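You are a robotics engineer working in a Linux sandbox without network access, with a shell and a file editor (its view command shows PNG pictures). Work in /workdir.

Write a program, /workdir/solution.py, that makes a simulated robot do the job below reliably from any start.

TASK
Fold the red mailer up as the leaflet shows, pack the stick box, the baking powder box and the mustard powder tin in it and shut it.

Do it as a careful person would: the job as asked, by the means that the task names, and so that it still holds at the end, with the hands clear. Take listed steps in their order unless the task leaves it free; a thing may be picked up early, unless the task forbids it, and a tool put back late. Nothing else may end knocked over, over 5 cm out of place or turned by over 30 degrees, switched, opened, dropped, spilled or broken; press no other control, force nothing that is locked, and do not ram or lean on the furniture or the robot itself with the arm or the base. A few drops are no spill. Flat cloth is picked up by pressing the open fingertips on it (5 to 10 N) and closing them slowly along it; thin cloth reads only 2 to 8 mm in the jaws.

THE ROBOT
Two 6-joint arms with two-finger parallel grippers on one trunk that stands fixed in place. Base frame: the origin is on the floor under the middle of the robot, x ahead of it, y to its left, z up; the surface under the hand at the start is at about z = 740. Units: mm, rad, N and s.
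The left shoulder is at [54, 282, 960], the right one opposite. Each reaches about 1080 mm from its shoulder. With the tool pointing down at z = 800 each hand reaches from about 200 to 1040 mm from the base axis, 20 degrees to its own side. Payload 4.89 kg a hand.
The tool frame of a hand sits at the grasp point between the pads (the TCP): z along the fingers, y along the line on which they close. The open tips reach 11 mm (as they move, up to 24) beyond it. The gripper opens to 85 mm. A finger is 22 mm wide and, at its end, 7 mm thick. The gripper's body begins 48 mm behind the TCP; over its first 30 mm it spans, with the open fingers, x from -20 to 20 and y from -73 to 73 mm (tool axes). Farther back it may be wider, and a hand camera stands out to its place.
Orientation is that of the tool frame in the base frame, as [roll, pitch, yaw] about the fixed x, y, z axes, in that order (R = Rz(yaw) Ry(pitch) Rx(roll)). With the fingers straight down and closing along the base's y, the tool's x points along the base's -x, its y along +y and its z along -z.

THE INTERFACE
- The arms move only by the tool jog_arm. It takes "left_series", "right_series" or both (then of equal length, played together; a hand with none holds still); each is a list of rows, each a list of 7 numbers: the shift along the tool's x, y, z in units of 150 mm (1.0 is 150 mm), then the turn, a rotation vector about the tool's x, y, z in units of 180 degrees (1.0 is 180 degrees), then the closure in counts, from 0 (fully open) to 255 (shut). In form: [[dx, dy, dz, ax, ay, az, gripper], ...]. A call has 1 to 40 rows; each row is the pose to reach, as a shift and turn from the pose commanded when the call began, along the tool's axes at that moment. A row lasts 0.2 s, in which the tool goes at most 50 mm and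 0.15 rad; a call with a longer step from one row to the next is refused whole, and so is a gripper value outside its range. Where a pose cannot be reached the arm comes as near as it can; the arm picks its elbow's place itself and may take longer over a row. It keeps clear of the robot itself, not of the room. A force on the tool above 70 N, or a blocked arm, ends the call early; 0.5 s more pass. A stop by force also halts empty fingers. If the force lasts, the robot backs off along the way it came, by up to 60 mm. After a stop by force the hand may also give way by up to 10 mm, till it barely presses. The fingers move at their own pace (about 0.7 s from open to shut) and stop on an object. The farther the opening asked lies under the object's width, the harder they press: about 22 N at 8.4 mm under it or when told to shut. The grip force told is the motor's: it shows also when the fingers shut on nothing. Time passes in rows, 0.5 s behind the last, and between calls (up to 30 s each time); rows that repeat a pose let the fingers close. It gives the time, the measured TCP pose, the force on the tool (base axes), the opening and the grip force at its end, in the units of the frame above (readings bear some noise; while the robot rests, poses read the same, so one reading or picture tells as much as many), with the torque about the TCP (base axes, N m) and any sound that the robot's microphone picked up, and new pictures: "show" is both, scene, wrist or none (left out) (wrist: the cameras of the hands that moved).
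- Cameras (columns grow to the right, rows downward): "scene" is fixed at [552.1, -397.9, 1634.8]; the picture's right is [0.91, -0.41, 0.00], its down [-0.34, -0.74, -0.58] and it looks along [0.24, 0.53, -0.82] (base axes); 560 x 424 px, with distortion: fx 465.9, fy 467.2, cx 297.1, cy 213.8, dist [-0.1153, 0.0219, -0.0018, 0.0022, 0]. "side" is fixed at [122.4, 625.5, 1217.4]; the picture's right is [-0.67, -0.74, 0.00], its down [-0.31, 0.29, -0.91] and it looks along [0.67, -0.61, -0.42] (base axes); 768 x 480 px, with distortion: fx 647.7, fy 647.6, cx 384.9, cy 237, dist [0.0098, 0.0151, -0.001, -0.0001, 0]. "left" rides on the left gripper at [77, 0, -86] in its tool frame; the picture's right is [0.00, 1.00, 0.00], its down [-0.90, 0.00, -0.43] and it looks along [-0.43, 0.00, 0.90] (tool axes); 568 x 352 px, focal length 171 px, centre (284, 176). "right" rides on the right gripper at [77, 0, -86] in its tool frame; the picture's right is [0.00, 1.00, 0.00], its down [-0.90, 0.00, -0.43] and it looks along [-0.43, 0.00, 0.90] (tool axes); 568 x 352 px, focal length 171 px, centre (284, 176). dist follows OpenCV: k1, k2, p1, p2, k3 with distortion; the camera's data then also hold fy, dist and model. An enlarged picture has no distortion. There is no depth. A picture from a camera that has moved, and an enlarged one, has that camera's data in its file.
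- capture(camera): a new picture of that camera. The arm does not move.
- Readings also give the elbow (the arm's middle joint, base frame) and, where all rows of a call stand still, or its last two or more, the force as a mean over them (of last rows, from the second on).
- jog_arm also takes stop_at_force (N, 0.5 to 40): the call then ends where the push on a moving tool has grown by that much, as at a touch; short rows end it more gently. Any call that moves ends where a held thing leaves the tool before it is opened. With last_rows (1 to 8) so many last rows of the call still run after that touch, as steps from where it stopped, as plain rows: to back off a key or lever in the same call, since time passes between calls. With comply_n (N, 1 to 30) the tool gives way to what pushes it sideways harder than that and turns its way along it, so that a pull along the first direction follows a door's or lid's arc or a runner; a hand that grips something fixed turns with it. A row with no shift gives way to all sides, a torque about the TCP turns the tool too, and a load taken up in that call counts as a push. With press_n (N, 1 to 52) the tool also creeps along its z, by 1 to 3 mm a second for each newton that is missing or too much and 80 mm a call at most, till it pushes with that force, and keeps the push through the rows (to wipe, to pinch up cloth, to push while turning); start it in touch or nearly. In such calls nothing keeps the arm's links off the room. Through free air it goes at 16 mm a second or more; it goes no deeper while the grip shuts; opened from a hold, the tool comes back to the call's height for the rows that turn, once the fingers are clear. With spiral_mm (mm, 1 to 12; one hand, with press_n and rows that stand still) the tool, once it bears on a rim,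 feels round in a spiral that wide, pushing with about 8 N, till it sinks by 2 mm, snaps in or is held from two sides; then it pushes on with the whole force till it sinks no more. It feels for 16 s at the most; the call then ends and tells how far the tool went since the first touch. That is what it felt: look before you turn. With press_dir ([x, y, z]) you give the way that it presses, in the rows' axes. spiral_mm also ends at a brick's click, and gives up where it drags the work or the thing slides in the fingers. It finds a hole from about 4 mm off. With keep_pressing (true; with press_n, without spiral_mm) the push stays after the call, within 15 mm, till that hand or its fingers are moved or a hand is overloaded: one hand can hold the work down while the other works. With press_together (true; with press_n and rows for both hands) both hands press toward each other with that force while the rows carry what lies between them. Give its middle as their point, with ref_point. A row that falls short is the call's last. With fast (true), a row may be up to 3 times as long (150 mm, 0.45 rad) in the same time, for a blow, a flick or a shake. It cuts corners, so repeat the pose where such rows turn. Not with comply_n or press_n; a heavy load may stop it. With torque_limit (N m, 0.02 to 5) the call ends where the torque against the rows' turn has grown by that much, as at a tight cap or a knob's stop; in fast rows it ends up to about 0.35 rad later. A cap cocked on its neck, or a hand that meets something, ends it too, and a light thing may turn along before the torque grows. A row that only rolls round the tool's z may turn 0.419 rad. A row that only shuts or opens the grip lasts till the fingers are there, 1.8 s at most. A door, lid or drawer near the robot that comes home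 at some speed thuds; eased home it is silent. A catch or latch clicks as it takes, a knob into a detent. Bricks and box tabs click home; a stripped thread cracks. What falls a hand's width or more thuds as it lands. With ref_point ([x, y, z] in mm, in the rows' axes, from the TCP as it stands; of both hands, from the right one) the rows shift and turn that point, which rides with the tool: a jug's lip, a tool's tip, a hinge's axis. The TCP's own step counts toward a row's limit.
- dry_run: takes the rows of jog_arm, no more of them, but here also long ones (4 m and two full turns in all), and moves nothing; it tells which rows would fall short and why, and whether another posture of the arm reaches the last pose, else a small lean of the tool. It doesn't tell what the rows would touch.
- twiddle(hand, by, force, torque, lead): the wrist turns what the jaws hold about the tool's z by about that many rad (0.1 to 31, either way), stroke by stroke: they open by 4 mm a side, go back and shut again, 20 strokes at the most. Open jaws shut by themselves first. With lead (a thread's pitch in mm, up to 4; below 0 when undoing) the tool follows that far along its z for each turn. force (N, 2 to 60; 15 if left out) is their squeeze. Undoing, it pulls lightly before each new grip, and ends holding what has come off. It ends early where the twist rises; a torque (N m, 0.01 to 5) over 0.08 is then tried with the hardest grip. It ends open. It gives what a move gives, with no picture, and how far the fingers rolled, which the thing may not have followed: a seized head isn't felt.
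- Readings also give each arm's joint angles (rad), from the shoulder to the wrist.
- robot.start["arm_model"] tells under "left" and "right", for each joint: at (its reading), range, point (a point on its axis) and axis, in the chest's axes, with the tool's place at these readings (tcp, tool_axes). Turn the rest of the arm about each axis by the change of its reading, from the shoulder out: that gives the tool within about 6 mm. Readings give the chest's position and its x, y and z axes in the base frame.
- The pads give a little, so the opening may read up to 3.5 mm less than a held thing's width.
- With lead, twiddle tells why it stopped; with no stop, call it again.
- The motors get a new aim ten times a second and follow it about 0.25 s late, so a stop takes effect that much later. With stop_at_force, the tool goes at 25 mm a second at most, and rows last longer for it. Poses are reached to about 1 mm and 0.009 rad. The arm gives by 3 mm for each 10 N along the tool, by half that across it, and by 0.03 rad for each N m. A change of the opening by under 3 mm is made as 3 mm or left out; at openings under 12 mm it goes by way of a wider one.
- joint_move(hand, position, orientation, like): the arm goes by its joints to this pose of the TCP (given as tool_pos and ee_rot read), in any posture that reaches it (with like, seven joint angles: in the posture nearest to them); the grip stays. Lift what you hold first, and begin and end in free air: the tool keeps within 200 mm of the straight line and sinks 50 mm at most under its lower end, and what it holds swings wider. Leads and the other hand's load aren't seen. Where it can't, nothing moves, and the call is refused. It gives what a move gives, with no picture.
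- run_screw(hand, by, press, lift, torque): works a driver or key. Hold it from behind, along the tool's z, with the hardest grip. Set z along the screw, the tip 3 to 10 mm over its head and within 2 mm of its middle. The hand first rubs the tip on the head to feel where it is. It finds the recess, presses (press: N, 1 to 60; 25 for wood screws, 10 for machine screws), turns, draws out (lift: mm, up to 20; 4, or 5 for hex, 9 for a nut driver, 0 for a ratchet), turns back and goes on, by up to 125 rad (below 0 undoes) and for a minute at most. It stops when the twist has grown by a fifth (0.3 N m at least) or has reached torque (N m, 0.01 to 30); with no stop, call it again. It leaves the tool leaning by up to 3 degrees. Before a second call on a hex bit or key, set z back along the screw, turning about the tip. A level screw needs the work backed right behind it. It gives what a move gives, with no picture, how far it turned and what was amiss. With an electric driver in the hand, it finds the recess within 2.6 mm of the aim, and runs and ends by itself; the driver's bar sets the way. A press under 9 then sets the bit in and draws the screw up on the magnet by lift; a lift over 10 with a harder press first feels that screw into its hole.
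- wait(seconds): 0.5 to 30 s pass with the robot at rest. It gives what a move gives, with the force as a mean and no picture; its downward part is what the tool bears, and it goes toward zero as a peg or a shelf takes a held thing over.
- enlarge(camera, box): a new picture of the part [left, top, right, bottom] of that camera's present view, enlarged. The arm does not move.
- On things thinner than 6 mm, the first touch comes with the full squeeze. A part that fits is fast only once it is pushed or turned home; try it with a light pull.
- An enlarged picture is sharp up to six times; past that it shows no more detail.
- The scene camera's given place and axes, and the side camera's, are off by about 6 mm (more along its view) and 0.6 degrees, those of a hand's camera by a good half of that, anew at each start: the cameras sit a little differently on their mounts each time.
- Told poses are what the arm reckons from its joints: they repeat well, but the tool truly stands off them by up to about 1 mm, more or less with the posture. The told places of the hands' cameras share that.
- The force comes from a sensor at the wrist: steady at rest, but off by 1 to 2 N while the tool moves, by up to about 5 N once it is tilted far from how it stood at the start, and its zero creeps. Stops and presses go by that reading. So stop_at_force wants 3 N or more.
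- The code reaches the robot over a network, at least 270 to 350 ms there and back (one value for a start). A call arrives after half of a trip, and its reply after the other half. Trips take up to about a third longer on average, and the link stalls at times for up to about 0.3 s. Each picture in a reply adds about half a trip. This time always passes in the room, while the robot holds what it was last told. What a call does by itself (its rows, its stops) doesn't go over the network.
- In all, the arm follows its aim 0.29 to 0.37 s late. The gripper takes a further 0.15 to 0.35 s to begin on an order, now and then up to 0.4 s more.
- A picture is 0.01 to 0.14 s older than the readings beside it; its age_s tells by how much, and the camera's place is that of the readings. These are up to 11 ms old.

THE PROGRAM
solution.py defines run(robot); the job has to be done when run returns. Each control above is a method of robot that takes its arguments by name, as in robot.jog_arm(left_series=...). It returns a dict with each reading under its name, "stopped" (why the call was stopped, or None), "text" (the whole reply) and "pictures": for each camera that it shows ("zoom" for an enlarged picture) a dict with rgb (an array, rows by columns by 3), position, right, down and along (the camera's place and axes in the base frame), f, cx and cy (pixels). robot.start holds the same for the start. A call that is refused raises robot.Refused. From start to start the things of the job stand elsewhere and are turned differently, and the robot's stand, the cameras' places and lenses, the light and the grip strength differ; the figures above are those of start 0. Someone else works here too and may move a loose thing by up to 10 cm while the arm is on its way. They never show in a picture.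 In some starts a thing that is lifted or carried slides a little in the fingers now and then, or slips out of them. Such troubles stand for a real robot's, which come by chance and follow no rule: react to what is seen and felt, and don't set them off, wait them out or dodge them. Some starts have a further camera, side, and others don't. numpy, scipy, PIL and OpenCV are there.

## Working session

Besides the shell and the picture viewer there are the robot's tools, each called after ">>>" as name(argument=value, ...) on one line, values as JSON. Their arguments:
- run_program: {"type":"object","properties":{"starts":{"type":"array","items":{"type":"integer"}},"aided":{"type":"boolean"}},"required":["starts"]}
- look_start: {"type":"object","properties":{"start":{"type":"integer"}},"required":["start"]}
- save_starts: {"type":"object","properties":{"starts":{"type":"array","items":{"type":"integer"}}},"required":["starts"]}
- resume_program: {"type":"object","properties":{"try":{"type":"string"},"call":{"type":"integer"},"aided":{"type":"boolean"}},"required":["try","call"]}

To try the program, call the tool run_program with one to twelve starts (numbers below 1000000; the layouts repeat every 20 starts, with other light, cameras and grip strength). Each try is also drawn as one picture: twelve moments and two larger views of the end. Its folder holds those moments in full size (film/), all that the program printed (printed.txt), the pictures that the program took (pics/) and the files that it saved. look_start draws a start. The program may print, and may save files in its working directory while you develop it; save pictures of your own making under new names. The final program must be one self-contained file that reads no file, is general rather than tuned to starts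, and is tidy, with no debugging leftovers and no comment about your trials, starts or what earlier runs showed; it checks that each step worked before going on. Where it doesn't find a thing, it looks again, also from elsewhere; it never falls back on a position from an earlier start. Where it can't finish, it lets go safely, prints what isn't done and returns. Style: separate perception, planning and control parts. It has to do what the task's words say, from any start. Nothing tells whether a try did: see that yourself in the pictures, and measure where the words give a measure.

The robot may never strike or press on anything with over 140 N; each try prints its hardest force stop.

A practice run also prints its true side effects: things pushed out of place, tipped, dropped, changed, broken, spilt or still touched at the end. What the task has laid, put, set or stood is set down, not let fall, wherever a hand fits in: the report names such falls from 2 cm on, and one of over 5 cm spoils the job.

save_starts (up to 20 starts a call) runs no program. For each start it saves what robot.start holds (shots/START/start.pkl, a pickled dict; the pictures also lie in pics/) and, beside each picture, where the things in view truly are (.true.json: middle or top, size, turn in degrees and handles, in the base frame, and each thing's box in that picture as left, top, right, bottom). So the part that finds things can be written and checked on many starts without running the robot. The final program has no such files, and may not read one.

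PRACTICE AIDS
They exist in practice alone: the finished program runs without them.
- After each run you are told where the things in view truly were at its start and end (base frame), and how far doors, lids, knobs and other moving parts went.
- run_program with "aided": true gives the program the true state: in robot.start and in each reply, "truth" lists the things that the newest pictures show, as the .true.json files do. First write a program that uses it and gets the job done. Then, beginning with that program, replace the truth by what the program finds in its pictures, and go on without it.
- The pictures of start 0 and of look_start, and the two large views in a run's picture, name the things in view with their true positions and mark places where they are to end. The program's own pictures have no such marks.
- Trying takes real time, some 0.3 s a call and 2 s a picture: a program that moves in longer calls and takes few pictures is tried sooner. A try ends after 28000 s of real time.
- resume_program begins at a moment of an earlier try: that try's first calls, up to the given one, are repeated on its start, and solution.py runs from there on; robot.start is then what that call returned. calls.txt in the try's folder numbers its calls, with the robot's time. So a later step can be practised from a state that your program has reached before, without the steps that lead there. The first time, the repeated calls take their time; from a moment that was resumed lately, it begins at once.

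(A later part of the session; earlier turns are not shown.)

```bash
cd /workdir; ls; ls runs | tail -5; wc -l src/*; cat src/a_geometry.py src/b_mailer.py
```

```text
am.py
d1.py
d2.py
exp.py
geo.py
kin.py
lay.py
lib0.py
lib1.py
mk.sh
model0.py
pics
rect.py
runs
shots
solution.py
src
start0
summ.py
t1.py
t2.py
t3.py
t4.py
view.py
044_start3
045_start14
045_start3
046_start14
046_start3
  102 src/a_geometry.py
  151 src/b_mailer.py
   84 src/c_arm.py
  285 src/d_perception.py
  245 src/e_planning.py
  126 src/f_control.py
  993 total
"""Fold the red mailer, pack the three things into it and shut it.

Parts: geometry, models (mailer, things, arms), perception, planning, control, and the job itself.
Lengths are in mm and forces in N; hinge and lean angles are in degrees.
"""
from collections import namedtuple
from itertools import product

import cv2
import numpy as np
from scipy.spatial.transform import Rotation


class Trouble(Exception):
    """A step didn't work."""


# ======================================================================================
# Geometry
# ======================================================================================

Pose = namedtuple("Pose", "p R width", defaults=[None])  # TCP, tool axes, opening (None: as it is)
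EX, EY, EZ = np.eye(3)
FRONT = -EY


def vec(*values):
    return np.array(values, float)


def unit(v):
    return np.asarray(v, float) / np.linalg.norm(v)


def rot(vector):
    return Rotation.from_rotvec(vector).as_matrix()


def rotvec(R):
    return Rotation.from_matrix(R).as_rotvec()


def wrap(angle):
    return (angle + np.pi) % (2 * np.pi) - np.pi


def heading(degrees):
    return vec(np.cos(np.radians(degrees)), np.sin(np.radians(degrees)), 0)


def axes(z, x):
    """Tool axes with the fingers along z and the camera as nearly towards x as can be."""
    z = unit(z)
    x = unit(x - z * np.dot(x, z))
    return np.c_[x, np.cross(z, x), z]


def leaning(lean, towards, camera):
    """Tool axes for fingers that point down while the wrist leans towards a heading."""
    return axes(-np.sin(np.radians(lean)) * heading(towards) - np.cos(np.radians(lean)) * EZ, camera)


def shifted(pose, by, width=None):
    return Pose(pose.p + by, pose.R, pose.width if width is None else width)


def withdrawn(pose, by, width=None):
    return shifted(pose, -by * pose.R[:, 2], width)


def mirrored(pose, side):
    """A pose planned for the mailer's right side (+1), as it is needed on the given side."""
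    flip = vec(side, 1, 1)
    return Pose(pose.p * flip, flip[:, None] * pose.R * vec(1, side, 1), pose.width)


def stages(keys, parts):
    """Rows that lead through the given key rows, each leg cut into so many parts."""
    keys = np.array(keys, float)
    return [a + (b - a) * k / parts for a, b in zip(keys, keys[1:]) for k in range(1, parts + 1)]


class Frame:
    """An upright frame on the table."""

    def __init__(self, origin, yaw):
        self.origin, self.yaw = np.array(origin, float), float(wrap(yaw))
        self.R = rot(EZ * yaw)

    def point(self, p):
        return self.origin + np.asarray(p, float) @ self.R.T

    def local(self, p):
        return (np.asarray(p, float) - self.origin) @ self.R

    def pose(self, pose):
        return Pose(self.point(pose.p), self.R @ pose.R, pose.width)

    def local_pose(self, pose):
        return Pose(self.local(pose.p), self.R.T @ pose.R, pose.width)


# ======================================================================================
# Model of the mailer and of the things
# ======================================================================================
# The mailer's frame lies on the table under the middle of its base: Y to the lid, X to the right.
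# Points of a panel are given where they lie on the flat blank.

CARD = 3.0
WALL_Y, FRONT_END, LID_Y, TUCK_Y = 56.5, -123.5, 123.5, 233.0
EAR_X, WING_X, WING_END = 95.0, 87.0, 145.5
OUTER_X, TOP_X, INNER_X, INNER_END = 98.3, 165.3, 172.1, 237.3

Panel = namedtuple("Panel", "parent hinge outward pieces")  # pieces: convex outlines


def both_halves(*half):
    return list(half) + [(-x, y) for x, y in reversed(half)]


def strip(x0, x1, y0, y1):
    return [(x0, y0), (x1, y0), (x1, y1), (x0, y1)]


def build_panels():
    ear = [(EAR_X, 60), (144, 60), (147.5, 63.5), (147.5, 106), (122, 120), (EAR_X, 121.5)]
    wing = [(WING_X, 126), (104, 130.5), (118, 140), (133, 156), (WING_END, 173), (WING_END, 207), (WING_X, 227)]
    front_half = [(10, FRONT_END), (EAR_X, FRONT_END), (EAR_X, -WALL_Y), (10, -WALL_Y)]
    panels = {
        "base": Panel(None, None, None, [strip(-89.8, 89.8, -WALL_Y, WALL_Y)]),
        "front": Panel("base", (0, -WALL_Y), -EY, [front_half, [(-x, y) for x, y in front_half], strip(-10, 10, -114, -WALL_Y)]),
        "back": Panel("base", (0, WALL_Y), EY, [strip(-EAR_X, EAR_X, WALL_Y, LID_Y)]),
        "lid": Panel("back", (0, LID_Y), EY, [strip(-WING_X, WING_X, LID_Y, TUCK_Y)]),
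        "tuck": Panel("lid", (0, TUCK_Y), EY, [both_halves((83, TUCK_Y), (83, 274), (80, 284), (73, 291.5), (62, 295))])}
    for side in (1, -1):
        def add(name, parent, x, outline):
            panels[name, side] = Panel(parent, (side * x, 0), side * EX, [[(side * u, v) for u, v in outline]])
        add("wing", "lid", WING_X, wing)
        add("front ear", "front", EAR_X, [(x, -y) for x, y in ear])
        add("back ear", "back", EAR_X, ear)
        add("outer", "base", OUTER_X, strip(OUTER_X, TOP_X, -58, 58))
        add("top", ("outer", side), TOP_X, strip(TOP_X, INNER_X, -54, 54))
        add("inner", ("top", side), INNER_X, [(INNER_X, -54), (INNER_END, -51), (INNER_END, 51), (INNER_X, 54)])
        panels["base"].pieces.extend(strip(side * 89.8, side * OUTER_X, *span) for span in ((-WALL_Y, -42), (-19, 19), (42, WALL_Y)))
        panels["base"].pieces.append(strip(side * 94.3, side * OUTER_X, -42, 42))
    return panels


PANELS = build_panels()
HINGES = list(PANELS)[1:]


def placements(angles):
    """For each panel the turn and shift that take its points from the flat blank to the folded one."""
    placed = {"base": (np.eye(3), np.zeros(3))}
    for name in HINGES:
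        panel = PANELS[name]
        R, t = placed[panel.parent]
        hinge, a = vec(*panel.hinge, CARD / 2), np.radians(angles.get(name, 0))
        tilt = np.outer(EZ, panel.outward) - np.outer(panel.outward, EZ)
        fold = np.eye(3) + np.sin(a) * tilt + (1 - np.cos(a)) * tilt @ tilt
        placed[name] = R @ fold, R @ (hinge - fold @ hinge) + t
    return placed


def on_panel(name, angles, *point):
    R, t = placements(angles)[name]
    return R @ point + t


def panel_axes(name, angles):
    return placements(angles)[name][0]


class Solid:
    """The card as convex slabs, with points along their edges."""

    def __init__(self, spacing=5.0, sides=16):
        self.outlines, owners, planes, cuts, marks = [], [], [], [], []
        for index, (name, panel) in enumerate(PANELS.items()):
            folds = [p for key, p in PANELS.items() if p.parent and name in (key, p.parent)]
            for piece in panel.pieces:
                corners = np.c_[piece, np.zeros(len(piece))]
                faces, cut = [(0, 0, 1, CARD), (0, 0, -1, 0)], [False, False]
                for a, b in zip(corners, np.roll(corners, -1, 0)):
                    normal = unit(np.cross(b - a, EZ))
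                    normal *= np.sign(normal @ (a - corners.mean(0)))
                    faces.append((*normal, normal @ a))
                    cut.append(not any(np.abs((np.array([a, b]) - (*f.hinge, 0)) @ f.outward).max() < 0.1 for f in folds))
                    count = max(1, int(np.linalg.norm(b - a) / spacing))
                    marks += [(index, *(a + (b - a) * (k + 0.5) / count + z * EZ), *unit(b - a)) for k in range(count) for z in (0, CARD)]
                planes.append(faces + faces[:1] * (sides - len(faces)))
                cuts.append(cut + cut[:1] * (sides - len(cut)))
                owners.append(index)
                self.outlines.append(corners + CARD / 2 * EZ)
        self.owners, self.planes, self.cuts = np.array(owners), np.array(planes), np.array(cuts)
        marks = np.array(marks)
        self.mark_owners, self.marks, self.tangents = marks[:, 0].astype(int), marks[:, 1:4], marks[:, 4:]
        self.corners = np.vstack(self.outlines)
        self.corner_owners = np.repeat(self.owners, [len(outline) for outline in self.outlines])
        self.splits = np.cumsum([len(outline) for outline in self.outlines])[:-1]


SOLID = Solid()


class Mailer:
    """Where the mailer lies and how far each crease is folded."""

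    def __init__(self, frame, angles=()):
        self.frame, self.angles = frame, {**dict.fromkeys(HINGES, 0.0), **dict(angles)}
        placed = placements(self.angles).values()
        self.turns = frame.R @ np.array([R for R, _ in placed])
        self.shifts = frame.point([t for _, t in placed])

    @classmethod
    def from_values(cls, values):
        return cls(Frame(values[:3], np.radians(values[3])), zip(HINGES, values[4:]))

    def values(self):
        return vec(*self.frame.origin, np.degrees(self.frame.yaw), *self.angles.values())

    def folded(self, angles):
        return Mailer(self.frame, {**self.angles, **angles})

    def place(self, owners, points):
        return np.einsum("nij,nj->ni", self.turns[owners], points) + self.shifts[owners]

    def corners(self):
        return self.place(SOLID.corner_owners, SOLID.corners)

    def cast(self, origin, rays):
        """For each ray how far along it meets the card, and whether it meets a red face there rather than a cut edge."""
        depth, red = np.full(len(rays), np.inf), np.zeros(len(rays), bool)
        for owner, planes, cuts in zip(SOLID.owners, SOLID.planes, SOLID.cuts):
            normals = planes[:, :3] @ self.turns[owner].T
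            slope = rays @ normals.T + 1e-12
            t = (planes[:, 3] - normals @ (origin - self.shifts[owner])) / slope
            entries = np.where(slope < 0, t, -np.inf)
            entry = entries.max(1)
            hit = (entry > 0) & (entry < np.where(slope > 0, t, np.inf).min(1)) & (entry < depth)
            depth[hit], red[hit] = entry[hit], ~cuts[entries[hit].argmax(1)]
        return depth, red


Thing = namedtuple("Thing", "name length width hues saturation")
THING_HEIGHT = 18.0
STICK_BOX = Thing("stick box", 120, 36, (205, 240), 0.2)
POWDER_BOX = Thing("baking powder box", 75, 48, (105, 160), 0.16)
TIN = Thing("mustard powder tin", 51, 51, (36, 66), 0.28)
THINGS = STICK_BOX, POWDER_BOX, TIN
```

```bash
cd /workdir; cat src/c_arm.py src/d_perception.py
```

```text
# ======================================================================================
# Model of the arms and grippers
# ======================================================================================

HANDS = {1: "right", -1: "left"}  # by the side of the mailer that each works on, with the lid away from the robot
MAX_OPENING = 85.0
CAMERA_PLACE = vec(77, 0, -86)  # in the tool frame
CAMERA_AXES = np.array([EY, unit([-0.9, 0, -0.43]), unit([-0.43, 0, 0.9])])  # its right, down and along
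GRIPPER_BALLS = np.array([(0, 0, 5, 16), (0, 0, -20, 22), (0, 38, -55, 28), (0, -38, -55, 28), (0, 0, -80, 40),
                          (80, 0, -97, 34), (-45, 0, -152, 28)], float)


def other(hand):
    return "left" if hand == "right" else "right"


def tip_reach(width):
    """How far the fingertips stand beyond the TCP at this opening."""
    return np.sqrt(57.5 ** 2 - (width / 2 - 5.5) ** 2) - 33


def tip_corners(width):
    """The corners of both fingertips, from the middle between them, in tool axes."""
    return np.array([(x, side * (width / 2 + y), z) for x in (-11, 11) for side in (1, -1)
                     for y, z in ((0, 0), (4.5, 0), (7, -6))])


class Arm:
    """A six-joint arm with three parallel joints, with the elbow up."""

    def __init__(self, model, chest):
        point = np.array(model["point"]) + chest
        self.foot = point[0]
        self.inward = -np.sign(self.foot[1])
        across = unit(model["axis"][1]) * self.inward
        self.offsets = (point[[1, 3, 5]] - self.foot) @ across
        flat = point - np.outer((point - self.foot) @ across, across)
        self.upper, self.fore = np.linalg.norm(flat[3] - flat[1]), np.linalg.norm(flat[4] - flat[3])
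        self.wrist = np.linalg.norm(point[6] - point[5] - unit(model["axis"][6]) * ((point[6] - point[5]) @ unit(model["axis"][6])))
        self.hand = (np.array(model["tcp"]) + chest - point[5]) @ unit(model["tool_axes"][2])
        self.max_spin = model["range"][6][1]

    def wrist_axes(self, p, z):
        """The wrist's centre, the parallel joints' axis and the fifth joint's axis."""
        centre = p - self.hand * z
        d = centre - self.foot
        swing = np.arctan2(d[1], d[0]) - self.inward * np.arcsin(min(1, self.offsets[2] / np.hypot(d[0], d[1])))
        across = vec(-np.sin(swing), np.cos(swing), 0)
        return centre, across, unit(np.cross(z, across))

    def spin(self, pose):
        """The angle of the last joint."""
        fifth = self.wrist_axes(pose.p, pose.R[:, 2])[2]
        return np.arctan2(fifth @ pose.R[:, 1], -fifth @ pose.R[:, 0])

    def with_spin(self, p, z, spin):
        return axes(z, -self.wrist_axes(p, z)[2]) @ rot(EZ * spin)

    def margin(self, pose):
        """Roughly by how many mm the pose lies inside what the arm can do; below zero it can't."""
        centre, across, fifth = self.wrist_axes(pose.p, pose.R[:, 2])
        span = np.linalg.norm(centre - self.wrist * fifth - self.foot - self.inward * self.offsets[2] * across)
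        return min(self.upper + self.fore - 8 - span, span - 200, 300 * (self.max_spin - 0.1 - abs(self.spin(pose))),
                   300 * (0.95 - abs(across @ pose.R[:, 2])))

    def balls(self, pose):
        """Balls (x, y, z, radius) that cover the arm and its gripper."""
        centre, across, fifth = self.wrist_axes(pose.p, pose.R[:, 2])
        shoulder, forearm, wrist = (self.inward * offset * across for offset in self.offsets)
        reach = centre - self.wrist * fifth - wrist - self.foot
        span = np.linalg.norm(reach)
        along = (span ** 2 + self.upper ** 2 - self.fore ** 2) / (2 * span)
        elbow = self.foot + (along * reach + np.sqrt(max(self.upper ** 2 - along ** 2, 0)) * np.cross(reach, across)) / span
        links = [(self.foot + shoulder, elbow + shoulder, 60), (elbow + forearm, self.foot + reach + forearm, 46),
                 (self.foot + reach + forearm, self.foot + reach + wrist, 46),
                 (self.foot + reach + wrist - 15 * fifth, centre, 44), (centre - 15 * pose.R[:, 2], pose.p - 110 * pose.R[:, 2], 42)]
        arm = [np.c_[np.linspace(a, b, 8), np.full(8, radius)] for a, b, radius in links]
        return np.vstack(arm + [np.c_[pose.p + GRIPPER_BALLS[:, :3] @ pose.R.T, GRIPPER_BALLS[:, 3]]])


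def gap(balls, others):
    return (np.linalg.norm(balls[:, None, :3] - others[:, :3], axis=-1) - balls[:, None, 3] - others[:, 3]).min()


# ======================================================================================
# Perception
# ======================================================================================

def sample(image, pixels):
    flat = (pixels.reshape(-1, pixels.shape[-2], 2) - 0.5).astype(np.float32)
    return cv2.remap(image, flat, None, cv2.INTER_LINEAR).reshape(pixels.shape[:-1] + image.shape[2:])


class View:
    """A picture from a hand's camera, with the table as white."""

    def __init__(self, hand, picture, tool, white, error):
        self.hand, self.picture, self.tool = hand, picture, tool
        self.f, self.centre = picture["f"], vec(picture["cx"], picture["cy"])
        self.size = vec(*picture["rgb"].shape[1::-1])
        self.colour = cv2.GaussianBlur(picture["rgb"].astype(np.float32) / np.float32(white), (0, 0), 0.7)
        r, g, b = self.colour.transpose(2, 0, 1)
        self.redness = r - g
        self.red = ((r - g) > 0.25 * (r + g) + 0.02) & ((r - b) > 0.2 * (r + b)) & (g - b < 0.4 * (r - g))
        black = (self.colour.max(2) < 0.36) & (np.ptp(self.colour, axis=2) < 0.07)
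        self.hidden = cv2.dilate(cv2.morphologyEx(np.uint8(black), cv2.MORPH_OPEN, np.ones((7, 7))), np.ones((7, 7))) > 0
        self.correct(error)

    def correct(self, error):
        """Take in the mounting error of the camera: a shift (mm) and a turn (degrees) along the tool's axes."""
        self.position = self.picture["position"] + self.tool.R @ error[:3]
        self.axes = np.array([self.picture[k] for k in ("right", "down", "along")]) @ rot(self.tool.R @ np.radians(error[3:])).T

    def project(self, points):
        seen = (points - self.position) @ self.axes.T
        depth = np.maximum(seen[..., 2], 10)
        return self.centre + self.f * seen[..., :2] / depth[..., None], depth

    def rays(self, pixels):
        return np.c_[(pixels - self.centre) / self.f, np.ones(len(pixels))] @ self.axes

    def inside(self, pixels, margin=1):
        return ((pixels > margin) & (pixels < self.size - margin)).all(-1)


def match_edges(view, mailer, search):
    """Marks on the model's visible borders of red, each with its normal in the picture and where the picture has it."""
    points = mailer.place(SOLID.mark_owners, SOLID.marks)
    pixels, depth = view.project(points)
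    along = view.project(mailer.place(SOLID.mark_owners, SOLID.marks + SOLID.tangents))[0] - pixels
    normal = along[:, ::-1] * (1, -1) / (np.linalg.norm(along, axis=1, keepdims=True) + 1e-9)
    marks = np.flatnonzero(view.inside(pixels, 4) & (depth > 30))
    (near_a, red_a), (near_b, red_b) = (mailer.cast(view.position, view.rays(pixels[marks] + d * normal[marks])) for d in (0.1, -0.1))
    normal[marks[red_b]] *= -1  # from here on it points into the red
    marks = marks[(red_a != red_b) & (np.abs(np.minimum(near_a, near_b) - depth[marks]) < 2)]
    for distance in (1.5, -1.5):
        marks = marks[mailer.cast(view.position, view.rays(pixels[marks] + distance * normal[marks]))[1] == (distance > 0)]
    marks = marks[~view.hidden[tuple(pixels[marks].astype(int).T[::-1])]]
    pixels, normal = pixels[marks], normal[marks]
    if not len(marks):
        return marks, normal, pixels, np.zeros(0, bool)
    offsets = np.arange(-search - 2, search + 2.1, 0.5)
    line = pixels[:, None] + offsets[:, None] * normal[:, None]
    profile = np.mean([sample(view.redness, line + d * normal[:, None, ::-1] * (1, -1)) for d in (-1.5, 0, 1.5)], axis=0)
    rise = profile[:, 6:] - profile[:, :-6]
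    rows = np.arange(len(marks))
    best = 1 + (rise * np.exp(-0.5 * (offsets[3:-3] / (search + 1)) ** 2))[:, 1:-1].argmax(1)
    before, peak, after = (rise[rows, best + k] for k in (-1, 0, 1))
    fraction = np.clip((after - before) / (2 * (2 * peak - before - after) + 1e-9), -1, 1)
    found = pixels + (offsets[best + 3] + 0.5 * fraction)[:, None] * normal
    good = (peak >= np.maximum(before, after)) & (peak > np.maximum(0.03, 0.3 * profile[rows, best + 6]))
    good &= view.inside(found, 3) & (sample(np.float32(view.red), (found + 2 * normal)[None])[0] > 0.5)
    return marks, normal, found, good


Fit = namedtuple("Fit", "mailer errors spread agreeing marks")  # the last two: counts by panel


def fit_edges(views, start, prior, spread, errors, error_spread=(0,) * 6, searches=(10, 6, 4, 2.5, 2.5)):
    """Adjust the mailer, and if they have a spread the cameras' errors, till its edges lie on those in the pictures."""
    hands, size = list(errors), len(spread)
    values = np.concatenate([start.values()] + [errors[hand] for hand in hands])
    centre = np.concatenate([prior.values()] + [np.zeros(6)] * len(hands))
    centre[3] = values[3] + np.degrees(wrap(prior.frame.yaw - start.frame.yaw))
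    spread = np.concatenate([spread] + [error_spread] * len(hands))
    free = np.flatnonzero(spread)

    def apply(values):
        for view in views:
            view.correct(values[size + 6 * hands.index(view.hand):][:6])
        return Mailer.from_values(values[:size])

    def misses(values):
        mailer = apply(values)
        return np.concatenate([((view.project(mailer.place(SOLID.mark_owners[marks], SOLID.marks[marks]))[0] - found) * normal).sum(1)
                               for view, (marks, normal, found, _) in zip(views, matches)])

    for search in searches:
        mailer = apply(values)
        matches = [match_edges(view, mailer, search) for view in views]
        good, miss = np.concatenate([match[3] for match in matches]), misses(values)
        slopes = np.array([(misses(values + 0.01 * np.eye(len(values))[i]) - miss) / 0.01 for i in free]).T
        change = np.zeros(len(free))
        for _ in range(6):
            weights = 0.25 * good / (1 + ((miss + slopes @ change) / (0.35 * search)) ** 2) ** 2
            information = slopes.T @ (slopes * weights[:, None]) + np.diag(spread[free] ** -2.0)
            change = -np.linalg.solve(information, slopes.T @ (weights * miss) + (values - centre)[free] / spread[free] ** 2)
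        values[free] += change
    spread[free] = np.sqrt(np.diag(np.linalg.inv(information)))
    agree = good & (np.abs(miss + slopes @ change) < 1.5)
    owners = np.concatenate([SOLID.mark_owners[match[0]] for match in matches])
    return Fit(apply(values), dict(zip(hands, values[size:].reshape(-1, 6))), spread[:size],
               np.bincount(owners[agree], minlength=len(PANELS)), np.bincount(owners, minlength=len(PANELS)))


def support(fit):
    return fit.agreeing.sum() / max(1, fit.marks.sum())


def climb(score, values, steps, rounds=5):
    """Step along one value after another while the score rises, in ever smaller steps."""
    best = score(values)
    for size in 0.5 ** np.arange(rounds):
        for _ in range(12):
            before = best
            for i, sign in product(np.flatnonzero(steps), (1, -1)):
                trial = values + sign * size * steps * (np.arange(len(steps)) == i)
                result = score(trial)
                if result > best:
                    values, best = trial, result
            if best == before:
                break
    return values


def draw(shape, outlines):
    canvas = np.zeros(shape, np.uint8)
    for outline in outlines:
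        cv2.fillConvexPoly(canvas, np.int32(np.clip(outline - 0.5, -2000, 2000) * 16), 1, shift=4)
    return canvas > 0


def silhouette(view, mailer, shrink=1):
    pixels = view.project(mailer.corners())[0] / shrink
    return draw(tuple(view.size[::-1].astype(int) // shrink), np.split(pixels, SOLID.splits))


def mismatch(view, mailer):
    """The share of the model's silhouette that the picture belies, or that is missing from it."""
    model = silhouette(view, mailer)
    labels = cv2.connectedComponents(np.uint8(view.red))[1]
    seen = np.isin(labels, np.unique(labels[model & view.red]))
    wrong = cv2.morphologyEx(np.uint8((seen != model) & ~view.hidden), cv2.MORPH_OPEN, np.ones((5, 5)))
    return wrong.sum() / max(1, (model & ~view.hidden).sum())


def fit_silhouette(view, prior, loose, wander):
    """A rough fit of the mailer's place and of the loose creases to the red in a picture."""
    weights = cv2.resize(np.float32(np.where(view.red, 1, -0.7) * ~view.hidden), tuple(view.size.astype(int) // 2), interpolation=cv2.INTER_AREA)
    centre, is_loose = prior.values(), np.array([name in loose for name in HINGES])
    cost = np.r_[np.full(4, 20 / wander), is_loose * 1.0]

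    def score(values):
        return weights[silhouette(view, Mailer.from_values(values), 2)].sum() - cost @ np.abs(values - centre)

    place = np.r_[wander / 2, wander / 2, 0, wander / 5, np.zeros(len(HINGES))]
    values = climb(score, centre, place, 3)
    for i in 4 + np.flatnonzero(is_loose):
        values = max((np.where(np.arange(len(values)) == i, angle, values) for angle in [values[i], *range(-40, 125, 8)]), key=score)
    return Mailer.from_values(climb(score, values, place / 2 + np.r_[np.zeros(4), 8 * is_loose]))


def locate_mailer(view, prior, loose, errors, wander):
    """The better of two fits: one begun at the prior, one at the best silhouette."""
    spread = np.r_[wander, wander, 0, wander / 2, [15 if name in loose else 4 for name in HINGES]]
    rough = fit_silhouette(view, prior, loose, wander)
    fits = [fit_edges([view], start, start, spread, errors) for start in (prior, rough)]
    return max(fits, key=lambda fit: 2 * fit.agreeing.sum() - fit.marks.sum() - 1000 * mismatch(view, fit.mailer))


def table_white(picture, level):
    """The colour of the bare table in a picture that shows it."""
    view = View(None, picture, Pose(np.zeros(3), np.eye(3)), np.ones(3), np.zeros(6))
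    pixels = view.project(np.array(list(product(range(450, 950, 10), range(-450, 450, 10), [level]))))[0]
    colours = sample(view.colour, pixels[view.inside(pixels)][None])[0]
    bright = colours[colours.min(1) >= np.percentile(colours.min(1), 50)]
    unclipped = bright[bright.max(1) <= max(245, np.percentile(bright.max(1), 10))]
    return unit(np.median(unclipped, axis=0)) * np.linalg.norm(np.median(bright, axis=0))


def thing_outline(thing):
    if thing.length == thing.width:
        return np.array([heading(a) * thing.width / 2 for a in range(0, 360, 15)])
    return np.c_[strip(-thing.length / 2, thing.length / 2, -thing.width / 2, thing.width / 2), np.zeros(4)]


def thing_corners(thing, frame):
    outline = thing_outline(thing)
    return frame.point(np.r_[outline, outline + THING_HEIGHT * EZ])


def find_thing(view, thing, level, free_level=False):
    """Fits of a thing, lying at this level, to the patches of its colour: (overlap, frame), the best first."""
    hue, saturation, value = cv2.split(cv2.cvtColor(view.colour, cv2.COLOR_RGB2HSV))
    coloured = np.uint8((hue > thing.hues[0]) & (hue < thing.hues[1]) & (saturation > thing.saturation) & (value * saturation > 0.05))
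    count, labels = cv2.connectedComponents(cv2.dilate(coloured, np.ones((5, 5))))
    found = []
    for label in range(1, count):
        pixels = np.argwhere((labels == label) & (coloured > 0))[:, ::-1]
        if len(pixels) < 25:
            continue
        hull = cv2.convexHull(np.int32(pixels))[:, 0] + 0.5
        rays = view.rays(hull)
        if rays[:, 2].max() > -0.1:
            continue
        flat = view.position + rays * (level + THING_HEIGHT - view.position[2]) / rays[:, 2:]
        middle, sizes, turn = cv2.minAreaRect(np.float32(flat[:, :2]))
        if not 0.35 < sizes[0] * sizes[1] / (thing.length * thing.width) < 3:
            continue
        patch = draw(labels.shape, [hull])
        known = patch | ~view.hidden

        def overlap(values):
            corners = view.project(thing_corners(thing, Frame(values[:3], np.radians(values[3]))))[0]
            model = draw(labels.shape, [cv2.convexHull(np.float32(corners))[:, 0]]) & known
            return (model & patch).sum() / (model | patch).sum()

        values = climb(overlap, vec(*middle, level, turn + 90 * (sizes[1] > sizes[0])), vec(4, 4, 4 * free_level, 4))
        found.append((overlap(values), Frame(values[:3], np.radians(values[3]))))
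    return sorted(found, key=lambda fit: -fit[0])


class Table:
    """A map of the table top, drawn from pictures taken high above it."""

    CELL, ORIGIN, SHAPE = 4.0, vec(100, -800), (300, 400)

    def __init__(self, views, level):
        self.level = level
        cells = np.indices(self.SHAPE).transpose(1, 2, 0)
        points = np.dstack([self.ORIGIN + self.CELL * (cells + 0.5), np.full(self.SHAPE, level)])
        seen, red, bare = np.zeros((3, *self.SHAPE))
        for view in views:
            pixels = view.project(points)[0]
            shown = view.inside(pixels) & (sample(np.float32(view.hidden), pixels) == 0)
            colour = sample(view.colour, pixels)
            seen += shown
            red += shown * sample(np.float32(view.red), pixels)
            bare += shown & (colour.min(2) > 0.5) & (np.ptp(colour, axis=2) < 0.16 * colour.max(2))
        self.seen, self.red, self.bare = seen > 0, red > 0.5 * seen, bare > 0.4 * seen
        top = cv2.morphologyEx(np.uint8(self.bare | self.red), cv2.MORPH_CLOSE, np.ones((3, 3)))
        count, labels, sizes, _ = cv2.connectedComponentsWithStats(cv2.morphologyEx(top, cv2.MORPH_OPEN, np.ones((9, 9))))
        if count < 2:
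            raise Trouble("the table is not to be seen")
        top = labels == 1 + sizes[1:, cv2.CC_STAT_AREA].argmax()
        xs, ys = points[:, 0, 0], points[0, :, 1]
        self.front = np.median(xs[top.argmax(0)[top.any(0)]])
        near = top[(xs > self.front + 40) & (xs < self.front + 400)]
        self.right, self.left = np.median(ys[near.argmax(1)]), np.median(ys[::-1][near[:, ::-1].argmax(1)])
        self.back = np.median(xs[::-1][top[::-1].argmax(0)[top.any(0)]])

    def holds(self, points, margin=0):
        return bool(np.all((points[..., :2] > (self.front + margin, self.right + margin))
                           & (points[..., :2] < (self.back - margin, self.left - margin))))

    def cells(self, points):
        return (points[..., :2] - self.ORIGIN) / self.CELL

    def find_blank(self):
        """The flat blank that covers the most red and the least else, and what share of it is red."""
        weights, best = np.float32(np.where(self.red, 1, -1) * self.seen), (-np.inf, None)
        for yaw in np.radians(np.arange(0, 360, 4)):
            corners = Mailer(Frame(np.zeros(3), yaw)).corners()[:, 1::-1] / self.CELL + 80.5
            template = np.float32(draw((161, 161), np.split(corners, SOLID.splits)))
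            scores = cv2.filter2D(weights, -1, template, borderType=cv2.BORDER_CONSTANT) / template.sum()
            if scores.max() > best[0]:
                cell = np.unravel_index(scores.argmax(), self.SHAPE)
                best = scores.max(), Mailer(Frame((*(self.ORIGIN + self.CELL * np.add(cell, 0.5)), self.level), yaw))
        return best

    def find_leaflet(self, mailer):
        """End the usable top in front of the leaflet, which shows by its red drawings."""
        blank = np.uint8(draw(self.SHAPE, np.split(self.cells(mailer.corners())[:, ::-1], SOLID.splits)))
        drawings = cv2.erode(np.uint8(self.red), np.ones((3, 3))) > cv2.dilate(blank, np.ones((11, 11)))
        places = self.ORIGIN + self.CELL * np.argwhere(drawings)
        places = places[(places[:, 0] > self.front + 300) & (places[:, 1] > self.right + 50) & (places[:, 1] < self.left - 50)]
        self.back = min([self.back, *(places[:, 0] - 50)])
```

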